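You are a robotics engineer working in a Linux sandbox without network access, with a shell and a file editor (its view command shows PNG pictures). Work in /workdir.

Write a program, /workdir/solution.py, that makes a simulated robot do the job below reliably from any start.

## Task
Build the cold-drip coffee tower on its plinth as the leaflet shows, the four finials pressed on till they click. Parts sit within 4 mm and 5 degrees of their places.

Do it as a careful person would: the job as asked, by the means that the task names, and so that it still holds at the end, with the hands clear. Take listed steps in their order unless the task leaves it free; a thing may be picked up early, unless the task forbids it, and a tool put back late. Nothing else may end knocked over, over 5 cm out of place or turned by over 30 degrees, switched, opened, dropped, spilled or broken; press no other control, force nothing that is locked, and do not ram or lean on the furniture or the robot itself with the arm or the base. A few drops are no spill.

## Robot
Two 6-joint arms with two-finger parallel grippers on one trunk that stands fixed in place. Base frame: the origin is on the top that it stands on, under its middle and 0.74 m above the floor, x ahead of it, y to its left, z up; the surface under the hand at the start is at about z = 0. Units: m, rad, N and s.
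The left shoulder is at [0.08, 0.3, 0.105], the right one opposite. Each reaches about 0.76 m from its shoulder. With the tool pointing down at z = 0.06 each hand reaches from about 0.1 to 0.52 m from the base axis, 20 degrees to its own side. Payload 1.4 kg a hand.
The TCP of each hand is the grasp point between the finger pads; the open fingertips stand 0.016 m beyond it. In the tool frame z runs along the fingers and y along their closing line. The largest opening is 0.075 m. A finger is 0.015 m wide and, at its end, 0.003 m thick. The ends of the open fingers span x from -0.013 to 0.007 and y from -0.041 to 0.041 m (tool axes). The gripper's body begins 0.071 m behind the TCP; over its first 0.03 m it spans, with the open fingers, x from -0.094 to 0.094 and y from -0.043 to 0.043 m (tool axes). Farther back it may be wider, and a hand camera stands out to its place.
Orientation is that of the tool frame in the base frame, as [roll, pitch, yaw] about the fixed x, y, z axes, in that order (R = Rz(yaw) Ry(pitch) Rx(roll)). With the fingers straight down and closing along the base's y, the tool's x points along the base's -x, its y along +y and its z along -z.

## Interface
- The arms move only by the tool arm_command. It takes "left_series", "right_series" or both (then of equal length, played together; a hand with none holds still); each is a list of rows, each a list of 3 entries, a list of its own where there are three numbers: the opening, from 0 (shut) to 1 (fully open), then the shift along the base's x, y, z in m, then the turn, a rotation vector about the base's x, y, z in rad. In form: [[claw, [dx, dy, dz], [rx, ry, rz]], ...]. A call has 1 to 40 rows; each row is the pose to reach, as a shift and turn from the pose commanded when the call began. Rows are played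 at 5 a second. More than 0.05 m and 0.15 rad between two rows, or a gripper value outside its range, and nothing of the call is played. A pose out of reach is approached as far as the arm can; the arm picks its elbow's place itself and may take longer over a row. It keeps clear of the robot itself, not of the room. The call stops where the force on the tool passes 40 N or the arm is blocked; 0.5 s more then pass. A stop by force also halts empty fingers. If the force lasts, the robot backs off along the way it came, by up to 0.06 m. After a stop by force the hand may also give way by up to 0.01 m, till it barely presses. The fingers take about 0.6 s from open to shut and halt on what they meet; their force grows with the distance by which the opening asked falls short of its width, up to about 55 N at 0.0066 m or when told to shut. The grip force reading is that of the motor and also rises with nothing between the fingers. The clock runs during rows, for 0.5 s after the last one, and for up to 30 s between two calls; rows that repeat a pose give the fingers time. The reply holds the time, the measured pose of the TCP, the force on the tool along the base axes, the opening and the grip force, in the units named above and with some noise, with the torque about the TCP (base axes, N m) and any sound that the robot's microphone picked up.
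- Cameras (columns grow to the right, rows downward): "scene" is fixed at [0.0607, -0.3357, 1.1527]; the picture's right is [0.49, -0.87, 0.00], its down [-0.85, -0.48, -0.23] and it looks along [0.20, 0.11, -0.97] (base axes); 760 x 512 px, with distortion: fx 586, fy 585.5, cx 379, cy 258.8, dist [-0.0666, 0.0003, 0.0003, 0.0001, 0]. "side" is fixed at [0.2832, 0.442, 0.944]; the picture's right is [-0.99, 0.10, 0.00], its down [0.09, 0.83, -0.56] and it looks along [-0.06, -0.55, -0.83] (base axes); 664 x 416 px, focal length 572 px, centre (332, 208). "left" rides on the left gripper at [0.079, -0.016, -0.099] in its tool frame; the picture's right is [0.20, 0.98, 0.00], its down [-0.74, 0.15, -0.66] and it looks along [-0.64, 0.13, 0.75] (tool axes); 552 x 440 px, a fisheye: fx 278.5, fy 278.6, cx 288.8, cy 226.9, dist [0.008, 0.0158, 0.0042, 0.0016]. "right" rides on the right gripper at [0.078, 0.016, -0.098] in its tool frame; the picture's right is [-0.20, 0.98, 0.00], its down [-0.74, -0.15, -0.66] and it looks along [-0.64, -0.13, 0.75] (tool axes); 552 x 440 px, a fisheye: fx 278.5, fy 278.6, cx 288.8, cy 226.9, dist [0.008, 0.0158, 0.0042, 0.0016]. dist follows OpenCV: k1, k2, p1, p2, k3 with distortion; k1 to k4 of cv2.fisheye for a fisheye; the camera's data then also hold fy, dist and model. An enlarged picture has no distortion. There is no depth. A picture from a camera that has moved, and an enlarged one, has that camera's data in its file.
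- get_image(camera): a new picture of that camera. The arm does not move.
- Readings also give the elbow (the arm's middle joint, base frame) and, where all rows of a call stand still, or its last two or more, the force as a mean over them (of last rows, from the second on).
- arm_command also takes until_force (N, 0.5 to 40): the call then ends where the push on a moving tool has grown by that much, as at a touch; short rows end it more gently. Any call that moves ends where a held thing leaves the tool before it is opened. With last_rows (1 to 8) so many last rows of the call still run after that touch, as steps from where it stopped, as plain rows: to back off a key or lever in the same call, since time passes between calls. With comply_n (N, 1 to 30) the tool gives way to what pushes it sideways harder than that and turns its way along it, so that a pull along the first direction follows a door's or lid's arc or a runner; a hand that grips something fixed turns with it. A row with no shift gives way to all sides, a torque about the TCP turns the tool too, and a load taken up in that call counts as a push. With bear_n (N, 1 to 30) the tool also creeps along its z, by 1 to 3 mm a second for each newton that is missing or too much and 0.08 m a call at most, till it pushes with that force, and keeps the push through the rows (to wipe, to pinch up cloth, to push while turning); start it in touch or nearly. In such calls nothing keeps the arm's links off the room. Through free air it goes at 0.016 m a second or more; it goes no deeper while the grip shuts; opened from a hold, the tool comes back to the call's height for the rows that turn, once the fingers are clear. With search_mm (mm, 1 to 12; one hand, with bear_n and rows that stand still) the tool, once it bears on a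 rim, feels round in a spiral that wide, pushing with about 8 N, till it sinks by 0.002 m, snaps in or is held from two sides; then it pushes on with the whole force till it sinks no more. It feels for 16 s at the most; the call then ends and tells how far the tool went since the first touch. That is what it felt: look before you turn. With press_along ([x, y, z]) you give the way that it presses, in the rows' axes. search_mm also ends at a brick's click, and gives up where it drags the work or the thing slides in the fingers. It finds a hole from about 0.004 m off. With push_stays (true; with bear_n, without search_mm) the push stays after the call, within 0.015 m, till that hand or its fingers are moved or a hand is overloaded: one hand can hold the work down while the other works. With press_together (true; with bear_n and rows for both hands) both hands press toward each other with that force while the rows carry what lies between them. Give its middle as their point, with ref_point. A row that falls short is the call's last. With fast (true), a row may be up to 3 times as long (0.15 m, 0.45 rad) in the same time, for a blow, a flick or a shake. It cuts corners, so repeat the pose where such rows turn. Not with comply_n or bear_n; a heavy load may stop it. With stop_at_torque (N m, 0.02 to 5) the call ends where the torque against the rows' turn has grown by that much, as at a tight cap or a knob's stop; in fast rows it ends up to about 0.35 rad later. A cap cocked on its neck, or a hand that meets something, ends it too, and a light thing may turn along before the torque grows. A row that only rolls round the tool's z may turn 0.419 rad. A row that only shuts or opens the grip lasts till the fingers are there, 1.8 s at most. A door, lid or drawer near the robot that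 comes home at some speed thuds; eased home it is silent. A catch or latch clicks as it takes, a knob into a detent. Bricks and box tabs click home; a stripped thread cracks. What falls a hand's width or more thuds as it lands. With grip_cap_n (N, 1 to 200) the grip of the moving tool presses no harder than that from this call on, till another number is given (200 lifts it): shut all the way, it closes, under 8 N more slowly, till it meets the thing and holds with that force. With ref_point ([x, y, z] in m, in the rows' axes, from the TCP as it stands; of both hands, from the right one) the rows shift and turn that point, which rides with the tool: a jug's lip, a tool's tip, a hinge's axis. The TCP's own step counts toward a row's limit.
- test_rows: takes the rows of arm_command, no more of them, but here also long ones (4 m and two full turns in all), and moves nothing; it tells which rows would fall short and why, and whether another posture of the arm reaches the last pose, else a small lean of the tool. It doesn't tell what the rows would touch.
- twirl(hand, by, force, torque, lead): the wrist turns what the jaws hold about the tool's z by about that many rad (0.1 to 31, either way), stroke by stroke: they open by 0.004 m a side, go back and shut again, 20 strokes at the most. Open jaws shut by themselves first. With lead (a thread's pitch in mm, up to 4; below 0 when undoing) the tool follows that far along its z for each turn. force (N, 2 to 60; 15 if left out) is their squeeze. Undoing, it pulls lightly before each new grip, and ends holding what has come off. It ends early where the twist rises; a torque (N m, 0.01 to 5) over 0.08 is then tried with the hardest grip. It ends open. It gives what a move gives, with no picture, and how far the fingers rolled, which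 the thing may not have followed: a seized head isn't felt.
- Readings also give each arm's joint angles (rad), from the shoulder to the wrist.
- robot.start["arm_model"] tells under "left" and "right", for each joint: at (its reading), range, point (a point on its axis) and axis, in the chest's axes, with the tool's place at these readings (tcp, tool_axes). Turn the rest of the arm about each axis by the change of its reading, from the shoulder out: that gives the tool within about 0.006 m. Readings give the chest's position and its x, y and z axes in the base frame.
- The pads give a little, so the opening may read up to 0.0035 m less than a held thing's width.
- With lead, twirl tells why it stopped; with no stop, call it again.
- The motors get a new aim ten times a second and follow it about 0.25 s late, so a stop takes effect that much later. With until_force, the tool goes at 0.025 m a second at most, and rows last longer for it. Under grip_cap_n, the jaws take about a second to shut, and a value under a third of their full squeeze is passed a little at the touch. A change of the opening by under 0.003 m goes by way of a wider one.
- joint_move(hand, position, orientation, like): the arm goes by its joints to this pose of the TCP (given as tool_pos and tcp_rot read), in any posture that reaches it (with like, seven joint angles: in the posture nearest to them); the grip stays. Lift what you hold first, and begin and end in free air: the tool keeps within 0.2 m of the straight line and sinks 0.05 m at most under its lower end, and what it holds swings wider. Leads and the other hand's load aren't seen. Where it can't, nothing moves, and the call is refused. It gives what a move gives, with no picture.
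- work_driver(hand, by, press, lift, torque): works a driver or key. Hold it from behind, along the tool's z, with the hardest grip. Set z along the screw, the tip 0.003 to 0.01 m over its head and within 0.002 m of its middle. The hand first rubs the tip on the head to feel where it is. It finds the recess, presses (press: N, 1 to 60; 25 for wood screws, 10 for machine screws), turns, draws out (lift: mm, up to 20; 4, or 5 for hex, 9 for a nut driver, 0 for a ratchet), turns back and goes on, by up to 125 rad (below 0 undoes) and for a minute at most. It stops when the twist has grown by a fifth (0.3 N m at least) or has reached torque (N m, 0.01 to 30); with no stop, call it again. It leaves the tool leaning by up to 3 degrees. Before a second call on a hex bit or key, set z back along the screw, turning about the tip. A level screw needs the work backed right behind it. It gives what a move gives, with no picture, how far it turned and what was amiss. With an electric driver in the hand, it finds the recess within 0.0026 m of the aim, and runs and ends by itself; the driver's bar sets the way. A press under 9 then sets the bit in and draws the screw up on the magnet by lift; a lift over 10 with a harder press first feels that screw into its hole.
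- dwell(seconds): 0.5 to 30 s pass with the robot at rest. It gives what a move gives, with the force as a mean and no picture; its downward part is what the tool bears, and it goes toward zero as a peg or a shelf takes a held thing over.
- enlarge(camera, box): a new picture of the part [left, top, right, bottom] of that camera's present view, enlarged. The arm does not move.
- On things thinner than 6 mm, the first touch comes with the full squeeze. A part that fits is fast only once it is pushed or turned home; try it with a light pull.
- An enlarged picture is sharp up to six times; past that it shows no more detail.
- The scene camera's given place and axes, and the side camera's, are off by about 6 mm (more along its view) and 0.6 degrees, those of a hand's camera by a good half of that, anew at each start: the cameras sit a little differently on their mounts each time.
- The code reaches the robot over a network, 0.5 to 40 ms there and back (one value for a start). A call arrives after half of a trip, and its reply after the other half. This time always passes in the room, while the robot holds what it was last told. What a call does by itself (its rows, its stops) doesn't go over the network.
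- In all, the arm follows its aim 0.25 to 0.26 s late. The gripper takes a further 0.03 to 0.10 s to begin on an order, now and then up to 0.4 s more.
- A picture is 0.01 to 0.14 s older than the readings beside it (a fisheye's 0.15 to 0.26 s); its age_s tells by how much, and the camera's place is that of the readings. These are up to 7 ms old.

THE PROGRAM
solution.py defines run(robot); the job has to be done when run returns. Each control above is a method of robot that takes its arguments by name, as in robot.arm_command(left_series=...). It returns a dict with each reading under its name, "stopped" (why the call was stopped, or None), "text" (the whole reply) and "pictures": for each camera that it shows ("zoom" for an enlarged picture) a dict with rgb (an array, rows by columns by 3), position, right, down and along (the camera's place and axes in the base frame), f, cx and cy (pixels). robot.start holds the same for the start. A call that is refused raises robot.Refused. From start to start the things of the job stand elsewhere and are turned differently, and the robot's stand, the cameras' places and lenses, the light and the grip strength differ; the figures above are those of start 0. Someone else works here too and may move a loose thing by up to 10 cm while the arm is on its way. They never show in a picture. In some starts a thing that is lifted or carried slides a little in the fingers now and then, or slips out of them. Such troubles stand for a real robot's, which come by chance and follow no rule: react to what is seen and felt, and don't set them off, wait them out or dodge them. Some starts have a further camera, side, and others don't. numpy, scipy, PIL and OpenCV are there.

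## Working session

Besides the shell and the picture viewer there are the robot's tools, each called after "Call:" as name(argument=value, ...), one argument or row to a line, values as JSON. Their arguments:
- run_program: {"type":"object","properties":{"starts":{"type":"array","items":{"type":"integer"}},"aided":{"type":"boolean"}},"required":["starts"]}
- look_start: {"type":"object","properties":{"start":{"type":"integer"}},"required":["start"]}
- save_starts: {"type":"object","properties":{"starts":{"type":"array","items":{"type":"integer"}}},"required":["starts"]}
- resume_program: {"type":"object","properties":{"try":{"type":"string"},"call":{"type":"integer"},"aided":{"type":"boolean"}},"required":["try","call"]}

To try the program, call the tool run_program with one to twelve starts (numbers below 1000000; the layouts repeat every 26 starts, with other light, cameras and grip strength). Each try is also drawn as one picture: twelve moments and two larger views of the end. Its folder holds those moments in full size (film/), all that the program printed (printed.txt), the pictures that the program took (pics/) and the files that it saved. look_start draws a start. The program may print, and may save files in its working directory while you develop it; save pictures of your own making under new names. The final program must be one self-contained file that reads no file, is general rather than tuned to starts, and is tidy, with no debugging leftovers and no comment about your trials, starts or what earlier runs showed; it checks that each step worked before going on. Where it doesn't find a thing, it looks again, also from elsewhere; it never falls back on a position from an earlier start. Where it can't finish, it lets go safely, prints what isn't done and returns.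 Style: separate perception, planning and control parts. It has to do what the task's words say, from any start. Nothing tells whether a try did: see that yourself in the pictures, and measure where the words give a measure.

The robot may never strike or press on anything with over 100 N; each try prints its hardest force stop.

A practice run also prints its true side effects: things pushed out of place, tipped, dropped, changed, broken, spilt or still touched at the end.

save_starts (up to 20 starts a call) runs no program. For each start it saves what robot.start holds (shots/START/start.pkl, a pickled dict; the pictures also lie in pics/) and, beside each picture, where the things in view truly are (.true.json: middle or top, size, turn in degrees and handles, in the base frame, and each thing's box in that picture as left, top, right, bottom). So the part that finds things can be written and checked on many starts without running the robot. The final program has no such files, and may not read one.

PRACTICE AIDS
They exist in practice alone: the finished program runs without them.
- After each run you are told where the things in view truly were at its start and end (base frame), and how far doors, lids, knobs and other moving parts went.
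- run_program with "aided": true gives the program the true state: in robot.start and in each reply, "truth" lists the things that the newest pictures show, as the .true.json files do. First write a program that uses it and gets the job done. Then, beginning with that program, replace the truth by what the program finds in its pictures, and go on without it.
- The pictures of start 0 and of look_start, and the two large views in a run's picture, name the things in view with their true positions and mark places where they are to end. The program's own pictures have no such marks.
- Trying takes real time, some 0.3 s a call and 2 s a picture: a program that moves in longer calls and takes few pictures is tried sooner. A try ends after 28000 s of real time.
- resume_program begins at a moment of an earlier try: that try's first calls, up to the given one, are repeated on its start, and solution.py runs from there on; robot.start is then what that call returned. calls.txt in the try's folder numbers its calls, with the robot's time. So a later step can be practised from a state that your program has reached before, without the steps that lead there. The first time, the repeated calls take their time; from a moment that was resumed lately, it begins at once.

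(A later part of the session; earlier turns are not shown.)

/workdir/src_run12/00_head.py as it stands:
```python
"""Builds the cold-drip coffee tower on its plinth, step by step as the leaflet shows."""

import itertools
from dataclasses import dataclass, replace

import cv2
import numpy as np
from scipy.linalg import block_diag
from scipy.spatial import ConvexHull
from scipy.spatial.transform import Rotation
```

View /workdir/v/a.png

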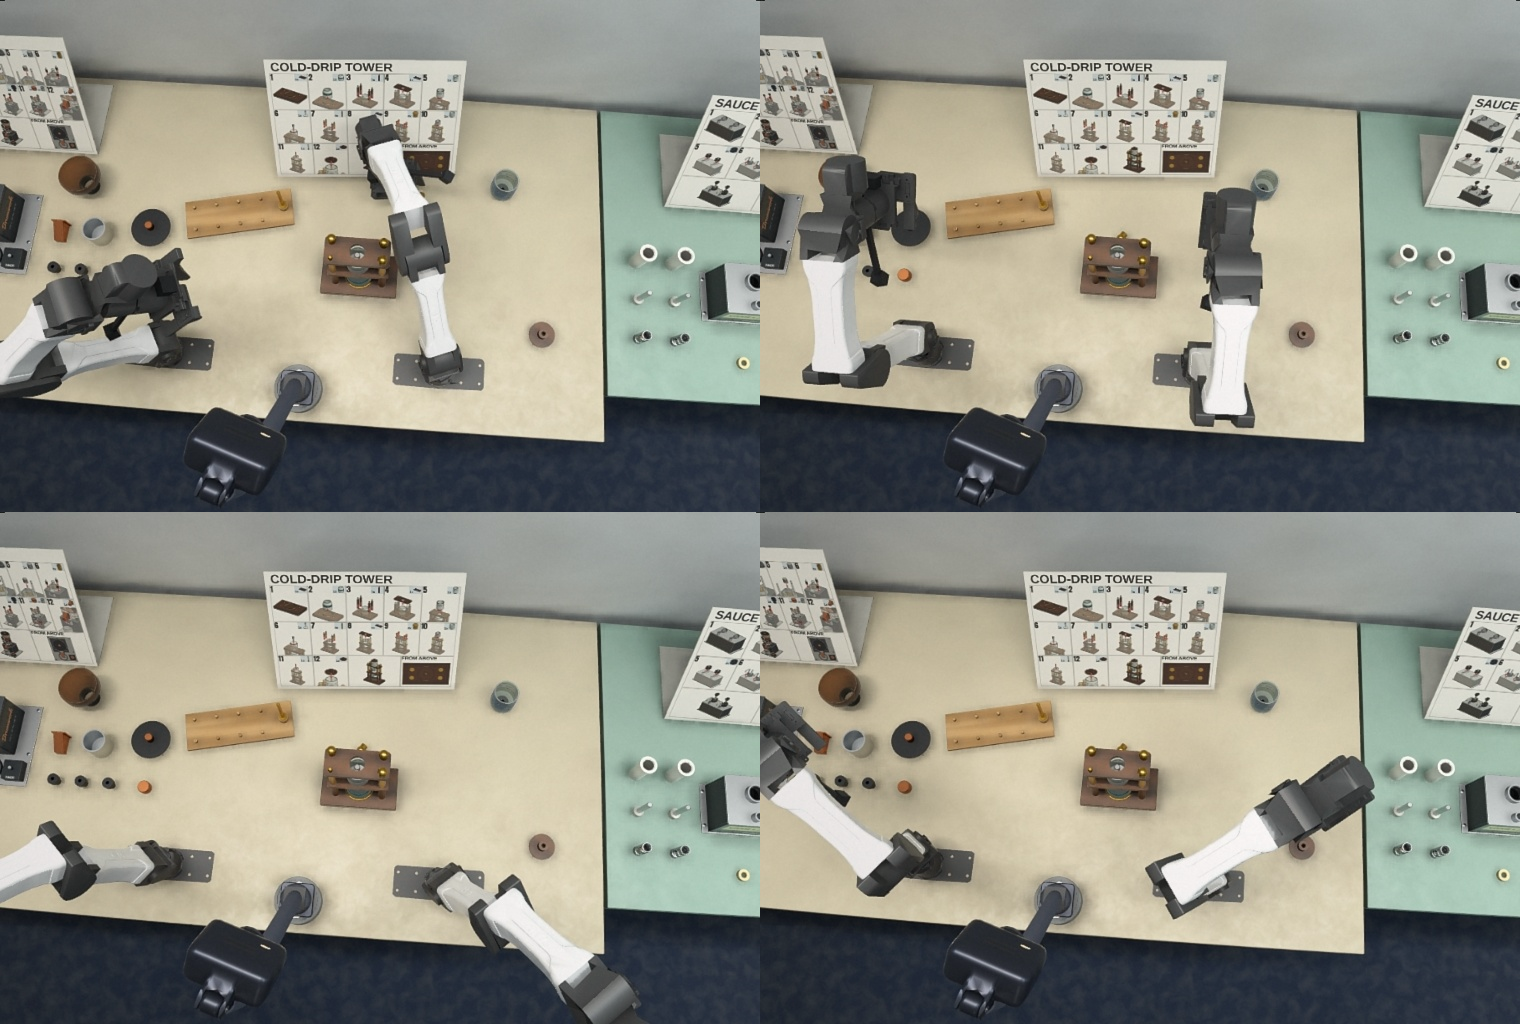

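View /workdir/v/b.png

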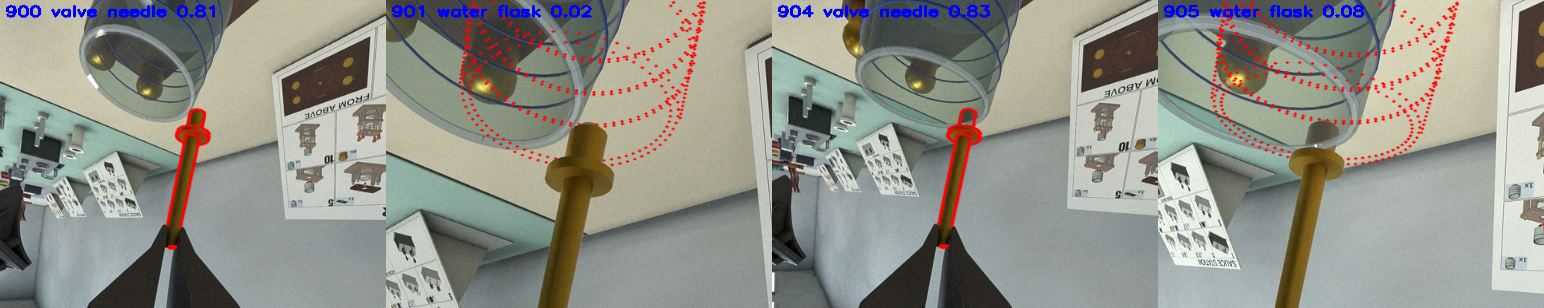

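```bash
cd /workdir && wc -l src/*.py
```

```text
    12 src/00_head.py
   101 src/10_geom.py
   175 src/20_solids.py
    99 src/25_parts.py
   165 src/30_view.py
   109 src/35_build.py
   137 src/40_belief.py
    71 src/42_spot.py
   180 src/44_world.py
   105 src/46_find.py
   220 src/50_plan.py
    69 src/55_steps.py
   171 src/60_arm.py
   292 src/70_hand.py
   177 src/80_job.py
  2083 total
```

```bash
cd /workdir && cat src/00_head.py src/10_geom.py src/20_solids.py src/25_parts.py
```

```text
"""Builds the cold-drip coffee tower on its plinth, step by step as the leaflet shows."""

import itertools
from contextlib import suppress
from dataclasses import dataclass, replace

import cv2
import numpy as np
from scipy.linalg import block_diag
from scipy.sparse.csgraph import dijkstra
from scipy.spatial import ConvexHull
from scipy.spatial.transform import Rotation
# ---------------------------------------------------------------- geometry

UP = np.array([0.0, 0.0, 1.0])


def rot_x(a):
    c, s = np.cos(a), np.sin(a)
    return np.array([[1, 0, 0], [0, c, -s], [0, s, c]])


def rot_y(a):
    c, s = np.cos(a), np.sin(a)
    return np.array([[c, 0, s], [0, 1, 0], [-s, 0, c]])


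def rot_z(a):
    c, s = np.cos(a), np.sin(a)
    return np.array([[c, -s, 0], [s, c, 0], [0, 0, 1]])


def frame(rot=None, pos=None):
    m = np.eye(4)
    if rot is not None:
        m[:3, :3] = rot
    if pos is not None:
        m[:3, 3] = pos
    return m


def spin(angle):
    return frame(rot_z(angle))


def skew(v):
    """The matrix of the cross product with v."""
    return np.array([[0, -v[2], v[1]], [v[2], 0, -v[0]], [-v[1], v[0], 0]])


def carried(lever):
    """How a step of a frame shows at a point that lies lever away from its origin."""
    return np.block([[np.eye(3), -skew(lever)], [np.zeros((3, 3)), np.eye(3)]])


def variances(*deviations):
    return np.diag(np.square(np.concatenate([np.atleast_1d(d) for d in deviations])))


def shift(x, y, z):
    return frame(pos=(x, y, z))


def inverse(m):
    return frame(m[:3, :3].T, -m[:3, :3].T @ m[:3, 3])


def apply(m, points):
    return np.asarray(points, float) @ m[:3, :3].T + m[:3, 3]


def apply_each(frames, point):
    return frames[..., :3, :3] @ np.asarray(point, float) + frames[..., :3, 3]


def unit(v):
    return v / np.maximum(np.linalg.norm(v, axis=-1, keepdims=True), 1e-12)


def turn(rotvec):
    return cv2.Rodrigues(np.asarray(rotvec, float))[0]


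def rotvec(rot):
    return Rotation.from_matrix(rot).as_rotvec()


def moved(m, step):
    """The frame m shifted by step[:3] and turned about its own origin by step[3:], in its parent's axes."""
    return frame(turn(step[3:]) @ m[:3, :3], m[:3, 3] + step[:3])


def step_between(a, b):
    """The step for which moved(a, step) is b."""
    return np.r_[b[:3, 3] - a[:3, 3], rotvec(b[:3, :3] @ a[:3, :3].T)]


def yaw_of(m):
    return np.arctan2(m[1, 0], m[0, 0])


def lean_of(m):
    return np.arccos(np.clip(m[2, 2], -1, 1))


def wrap(angle, period=2 * np.pi):
    return (angle + period / 2) % period - period / 2


def aligning(a, b):
    """The least rotation that takes the direction a to the direction b."""
    axis = np.cross(a, b)
    return turn(unit(axis) * np.arctan2(np.linalg.norm(axis), np.dot(a, b)))
# ---------------------------------------------------------------- solids and their outlines

class Lathe:
    """A solid of revolution about z. The profile lists (radius, height) in mm, with the material to its left."""

    def __init__(self, profile, at=(0, 0), clear=False, plain=()):
        self.profile = np.array(profile, float) / 1000
        self.at = np.array([at[0], at[1], 0]) / 1000
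        self.clear = clear
        self.plain = plain
        self.run = np.diff(self.profile, axis=0)
        self.normal = unit(self.run[:, ::-1] * [1, -1])

    def outline(self, eye):
        """Points and tangents of the creases and the silhouette as seen from eye, and which of them face it."""
        eye = eye - self.at
        found = [self._crease(i, eye) for i in range(1, len(self.profile) - 1) if i not in self.plain]
        found += [self._silhouette(i, eye) for i in range(len(self.run)) if abs(self.normal[i, 0]) > 0.1]
        points, tangents, facing = (np.concatenate(x) for x in zip(*found))
        return points + self.at, tangents, facing

    def _crease(self, i, eye):
        radius, height = self.profile[i]
        radial = circle(24 if radius < 0.006 else 40 if radius < 0.012 else 80)
        points = radius * radial + height * UP
        below, above = (np.sum((n[0] * radial + n[1] * UP) * unit(eye - points), axis=1) > 0.02
                        for n in self.normal[i - 1:i + 1])
        convex = self.run[i - 1, 0] * self.run[i, 1] > self.run[i - 1, 1] * self.run[i, 0]
        if self.normal[i - 1] @ self.normal[i] > 0.8:
            return points, np.cross(UP, radial), (below != above) & convex
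        return points, np.cross(UP, radial), below | above if convex or self.clear else below & above

    def _silhouette(self, i, eye):
        (nr, nz), count = self.normal[i], 1 + int(np.hypot(*self.run[i]) / 0.0012)
        radius, height = (self.profile[i] + np.outer((np.arange(count) + 0.5) / count, self.run[i])).T
        cosine = (nr * radius[0] + nz * (height[0] - eye[2])) / (nr * max(np.hypot(eye[0], eye[1]), 1e-6))
        sides = np.arctan2(eye[1], eye[0]) + np.array([1, -1]) * np.arccos(np.clip(cosine, -1, 1))
        radial = np.repeat(np.c_[np.cos(sides), np.sin(sides), [0, 0]], count, axis=0)
        points = np.tile(radius, 2)[:, None] * radial + np.tile(height, 2)[:, None] * UP
        tangents = unit(np.cross(nr * radial + nz * UP, eye - points))
        return points, tangents, np.full(2 * count, abs(cosine) < 1 and nr > 0)

    def hides(self, points, eye):
        if self.clear:
            return np.zeros(len(points), bool)
        start, ray = sight_lines(points - self.at, eye - self.at)
        (r0, z0), (dr, dz) = self.profile[:-1].T[:, :, None], self.run.T[:, :, None]
        dz = np.where(np.abs(dz) < 1e-6, 1e-6, dz)
        base, slope = r0 + dr / dz * (start[:, 2] - z0), dr / dz * ray[:, 2]
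        a = np.sum(ray[:, :2] ** 2, axis=1) - slope ** 2
        b = np.sum(start[:, :2] * ray[:, :2], axis=1) - base * slope
        c = np.sum(start[:, :2] ** 2, axis=1) - base ** 2
        with np.errstate(invalid="ignore", divide="ignore"):
            t = (-b + np.array([1, -1])[:, None, None] * np.sqrt(b * b - a * c)) / a
            along = (start[:, 2] + t * ray[:, 2] - z0) / dz
            return np.any((t > 0) & (t < 1) & (along > 0) & (along < 1), axis=(0, 1))


class Ring:
    """A level circle drawn on glass: the border of a band or, with a thickness, both sides of a bead."""

    def __init__(self, radius, height, thickness=0.0):
        self.radius, self.height, self.thickness = radius / 1000, height / 1000, thickness / 1000

    def outline(self, eye):
        radial = circle(64)
        points, tangents = self.radius * radial + self.height * UP, np.cross(UP, radial)
        if self.thickness:
            aside = unit(np.cross(tangents, eye - points)) * self.thickness / 2
            points, tangents = np.r_[points + aside, points - aside], np.r_[tangents, tangents]
        return points, tangents, np.ones(len(points), bool)

    def hides(self, points, eye):
        return np.zeros(len(points), bool)


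class Slab:
    """A board with rounded corners and through holes (x, y, radius), all in mm."""

    def __init__(self, length, width, bottom, top, corner=0.0, holes=()):
        self.half = np.array([length, width]) / 2000
        self.levels = np.array([bottom, top]) / 1000
        self.holes = np.array(holes, float).reshape(-1, 3) / 1000
        rim, outward = [], []
        for k in range(4):
            out, along = rot_z(k * np.pi / 2)[:, :2].T
            depth, reach = np.abs(np.array([out[:2], along[:2]])) @ (self.half - corner / 1000)
            offsets = np.linspace(-1, 1, int(reach / 0.001) + 2)[1:-1] * reach
            bend = np.linspace(0, np.pi / 2, int(corner) + 2)[1:-1]
            fan = np.outer(np.cos(bend), out) + np.outer(np.sin(bend), along)
            rim += [(depth + corner / 1000) * out + np.outer(offsets, along),
                    depth * out + reach * along + fan * corner / 1000]
            outward += [np.tile(out, (len(offsets), 1)), fan]
        for x, y, radius in self.holes:
            radial = circle(24 if radius < 0.006 else 56)
            rim.append([x, y, 0] + radius * radial)
            outward.append(-radial)
        self.rim, self.outward = np.concatenate(rim), np.concatenate(outward)

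    def outline(self, eye):
        wall = np.sum(self.outward * (eye - self.rim), axis=1) > 0
        points = np.r_[self.rim + self.levels[0] * UP, self.rim + self.levels[1] * UP]
        facing = np.r_[wall | (eye[2] < self.levels[0]), wall | (eye[2] > self.levels[1])]
        return points, np.tile(np.cross(UP, self.outward), (2, 1)), facing

    def hides(self, points, eye):
        start, ray = sight_lines(points, eye)
        ray = np.where(np.abs(ray) < 1e-9, 1e-9, ray)
        lower, upper = np.r_[-self.half, self.levels[0]], np.r_[self.half, self.levels[1]]
        t = np.sort([(lower - start) / ray, (upper - start) / ray], axis=0)
        enter, leave = np.maximum(t[0].max(axis=1), 0), np.minimum(t[1].min(axis=1), 1)
        hidden = leave > enter
        for x, y, radius in self.holes:
            ends = [np.linalg.norm((start + s[:, None] * ray)[:, :2] - [x, y], axis=1) for s in (enter, leave)]
            hidden &= np.maximum(*ends) > radius
        return hidden


class Hull:
    """The convex hull of some corners in mm. Its outline is its silhouette."""

    def __init__(self, corners):
        hull = ConvexHull(np.array(corners, float) / 1000)
        self.planes, self.edges = hull.equations, []
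        for face, others in enumerate(hull.neighbors):
            for other in others[others > face]:
                self.edges.append((face, other, *hull.points[np.intersect1d(*hull.simplices[[face, other]])]))

    def outline(self, eye):
        front, points, tangents = self.planes @ np.r_[eye, 1] > 0, [], []
        for face, other, a, b in self.edges:
            if front[face] != front[other]:
                count = int(np.linalg.norm(b - a) / 0.0007) + 1
                points.append(a + np.outer((np.arange(count) + 0.5) / count, b - a))
                tangents.append(np.tile(unit(b - a), (count, 1)))
        points = np.concatenate(points)
        return points, np.concatenate(tangents), np.ones(len(points), bool)

    def hides(self, points, eye):
        start, ray = sight_lines(points, eye)
        gap, rate = start @ self.planes[:, :3].T + self.planes[:, 3], ray @ self.planes[:, :3].T
        t = -gap / np.where(np.abs(rate) < 1e-9, 1e-9, rate)
        return np.where(rate > -1e-9, t, 1).min(axis=1).clip(max=1) > np.where(rate < 0, t, 0).max(axis=1).clip(0)


class Balls:
    """Balls in metres that only serve to hide other things."""

    def __init__(self, centres, radii):
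        self.centres, self.radii = centres, radii

    def hides(self, points, eye):
        ray, offsets = (eye - points)[:, None], self.centres - points[:, None]
        along = np.clip(np.sum(offsets * ray, axis=2) / np.sum(ray ** 2, axis=2), 0, 1)
        return np.any(np.linalg.norm(offsets - along[..., None] * ray, axis=2) < self.radii, axis=1)


def circle(count):
    angles = (np.arange(count) + 0.5) * 2 * np.pi / count
    return np.c_[np.cos(angles), np.sin(angles), np.zeros(count)]


def sight_lines(points, eye):
    """Segments (start, vector) to the eye that begin just clear of the points' own surface."""
    start = points + unit(eye - points) * 0.0012
    return start, eye - start


def shape_of(*solids):
    """A shape is a list of solids, each with its own frame."""
    return [(solid, np.eye(4)) for solid in solids]


def placed(shape, pose):
    return [(solid, pose @ place) for solid, place in shape]
# ---------------------------------------------------------------- the kit

@dataclass(eq=False)
class Kind:
    """A kind of thing, in mm about the middle of its foot.

    blocks: its bulk as upright prisms (half length, half width, corner radius, bore radius, bottom, top).
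    patch: how it looks from above (colour, height, half length, half width, corner radius).
    grip: the height of the fingertips' ends on it, and its width there. weight and squeeze are in N.
    """
    name: str
    shape: list
    blocks: list
    patch: tuple = ()
    grip: tuple = (0, 0)
    weight: float = 0.3
    squeeze: float = 200.0
    round: bool = True

    def __post_init__(self):
        self.blocks, self.grip = np.array(self.blocks, float) / 1000, np.array(self.grip, float) / 1000
        self.height = self.blocks[:, 5].max()
        self.radius = (np.hypot(self.blocks[:, 0], self.blocks[:, 1]) + self.blocks[:, 2]).max()
        self.least_fit = 0.38 if "glass" in self.patch else 0.5


def pin(bottom, top):
    """Profile of a chamfered brass pin."""
    return [(3.93, bottom), (3.93, top - 1.5), (2.45, top), (0, top)]


def drum(radius, bottom, top, bore=0):
    return 0, 0, radius, bore, bottom, top


def corners_of(blocks):
    """Corners of the boxes round some blocks."""
    return np.array([(x * (half_x + corner), y * (half_y + corner), z) for half_x, half_y, corner, _, *levels in blocks
                     for x, y, z in itertools.product((-1, 1), (-1, 1), levels)])


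def block_distances(points, things):
    """Distance from each point to the nearest of some things, each given by its pose and its blocks."""
    backs = np.float32([back for pose, blocks in things for back in [inverse(pose)] * len(blocks)])
    half_x, half_y, corner, bore, bottom, top = np.float32(np.concatenate([blocks for _, blocks in things])).T
    x, y, z = (np.float32(points) @ backs[:, k, :3].T + backs[:, k, 3] for k in range(3))
    side = np.hypot(np.maximum(np.abs(x) - half_x, 0), np.maximum(np.abs(y) - half_y, 0)) - corner
    side, end = np.maximum(side, np.where(bore > 0, bore - np.hypot(x, y), -1)), np.maximum(bottom - z, z - top)
    return np.where((side > 0) & (end > 0), np.hypot(side, end), np.maximum(side, end)).min(axis=-1)


PINS = [(x, y) for x in (-52, 52) for y in (-18, 18)]
RACK_PINS = [(x, y) for y in (-27, 27) for x in (-103, -51, 1, 53)]
RACK_CUP = (105, 0)
SPIGOT = Lathe([(5.25, 0), (13.6, 0), (14.95, 1.3), (14.95, 15.9), (5.25, 15.9), (5.25, 0)])

PLINTH = Kind("plinth", shape_of(
    Slab(169.9, 95.9, 1.5, 18.5), Lathe([(31.1, 20), (33, 20), (33, 25.9), (31.1, 25.9), (31.1, 20), (33, 20)]),
    *[Lathe([(0, 20), (3.9, 20), (3.9, 29.5), (2.75, 30.9), (0, 30.9)], at) for at in PINS]),
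    [(84, 47, 1, 0, 0, 20), (52, 18, 4, 0, 20, 31), drum(33, 20, 26)], ("dark wood", 18, 82, 45, 2), round=False)
RACK = Kind("rack", shape_of(Slab(249.8, 89.8, 0, 8.4), Lathe([(0, 8.4), (10.8, 8.4), (10.8, 22.8), (0, 22.8)], RACK_CUP)),
            [(124, 44, 1, 0, 0, 9), (104, 27, 11, 0, 9, 24)], ("light wood", 9, 122, 42, 2), round=False)
LEG = Kind("wooden leg", shape_of(Lathe([(0, 0), (8.42, 0), (8.42, 84.1)] + pin(84.1, 105.1))),
           [drum(8.5, 0, 84), drum(4, 84, 105)], grip=(64, 17))
POST = Kind("brass post", shape_of(Lathe([(0, 0), (6.9, 0), (6.9, 78)] + pin(78, 98))),
            [drum(7, 0, 78), drum(4, 78, 98)], grip=(58, 14), weight=0.7)
SHELF = Kind("shelf", shape_of(Slab(131.8, 57.6, 0.15, 9.85, 8, [(0, 0, 15.5)] + [(x, y, 4.55) for x, y in PINS])),
             [(58, 21, 8, 15.5, 0, 10)], ("dark wood", 9, 57, 20, 8), (2, 58), round=False)
CARAFE = Kind("carafe", shape_of(
    Lathe([(0, 1.1), (28.55, 1.1), (28.55, 46.1), (22, 62), (0, 62)], clear=True, plain=(2, 3)),
    Ring(21.45, 61.05, 2.1), Ring(28.65, 29.4), Ring(28.65, 43.6)),
    [drum(28.5, 0, 54), drum(23, 54, 62)], ("glass", 32, 0, 0, 28), (24, 57), squeeze=30)
CYLINDER = Kind("coffee cylinder", shape_of(
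    SPIGOT, Lathe([(0, 15.9), (23.95, 15.9), (23.95, 66), (0, 66)], clear=True, plain=(2,)),
    Ring(22.35, 65, 2.05), Ring(24.2, 49.2, 0.7)),
    [drum(15, 0, 16), drum(24, 16, 66, 21)], ("glass", 38, 0, 0, 24), (42, 48), squeeze=30)
FLASK = Kind("water flask", shape_of(
    SPIGOT, Lathe([(0, 16), (28.5, 16), (28.5, 72), (0, 72)], clear=True, plain=(2,)),
    Ring(26.95, 71.25, 1.85), *[Ring(28.65, z, 0.75) for z in (31.7, 43.7, 55.7)]),
    [drum(15, 0, 16), drum(28.5, 16, 72, 25.5)], ("glass", 42, 0, 0, 28), (48, 57), squeeze=30)
FILTER = Kind("drip filter", shape_of(
    Lathe([(0, 0), (17.3, 0), (19.45, 2.7), (19.45, 9), (3, 9), (3, 46.7), (5.95, 46.7), (5.95, 58.4), (4.5, 60),
           (0, 60)])),
    [drum(19.5, 0, 9), drum(6, 9, 60)], ("white", 8, 0, 0, 18), (47, 12))
NEEDLE = Kind("valve needle", shape_of(Lathe([(0, 0), (3.9, 0), (3.9, 13.4), (8.92, 13.4), (8.92, 16.3)] + pin(16.3, 93.8))),
              [drum(9, 13, 17), drum(4, 0, 94)], grip=(76, 8))
LID = Kind("lid", shape_of(
    Lathe([(4.8, 0), (23.4, 0), (23.4, 5.9), (29, 5.9), (29, 10), (10.9, 10), (10.9, 24), (4.8, 24), (4.8, 0)])),
    [drum(29, 0, 10), drum(11, 10, 24)], ("dark wood", 10, 0, 0, 28), (12.5, 22))
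FINIAL = Kind("finial", shape_of(
    Lathe([(0, 0), (7.9, 0), (7.9, 10), (9.43, 13.7), (9.43, 17.4), (7.56, 20.9), (4.1, 23.1), (0, 24)])),
    [drum(9.5, 0, 24)], ("brass", 14, 0, 0, 8), (8, 19))
LEAFLET = Kind("leaflet", [(Slab(298, 430, -0.1, 0.1), frame(rot_y(-np.pi / 2), (0, 0, 0.149)))],
               [(3, 215, 2, 0, 0, 298)], round=False)
LEAFLET_LEAN = 0.535

STOCK = {PLINTH: 1, RACK: 1, SHELF: 2, CARAFE: 1, CYLINDER: 1, FLASK: 1, FILTER: 1, LID: 1, FINIAL: 4}
ON_RACK = [(LEG if y < 0 else POST, shift(x / 1000, y / 1000, 0.009)) for x, y in RACK_PINS] + [
    (NEEDLE, shift(RACK_CUP[0] / 1000, RACK_CUP[1] / 1000, 0.0098))]
```

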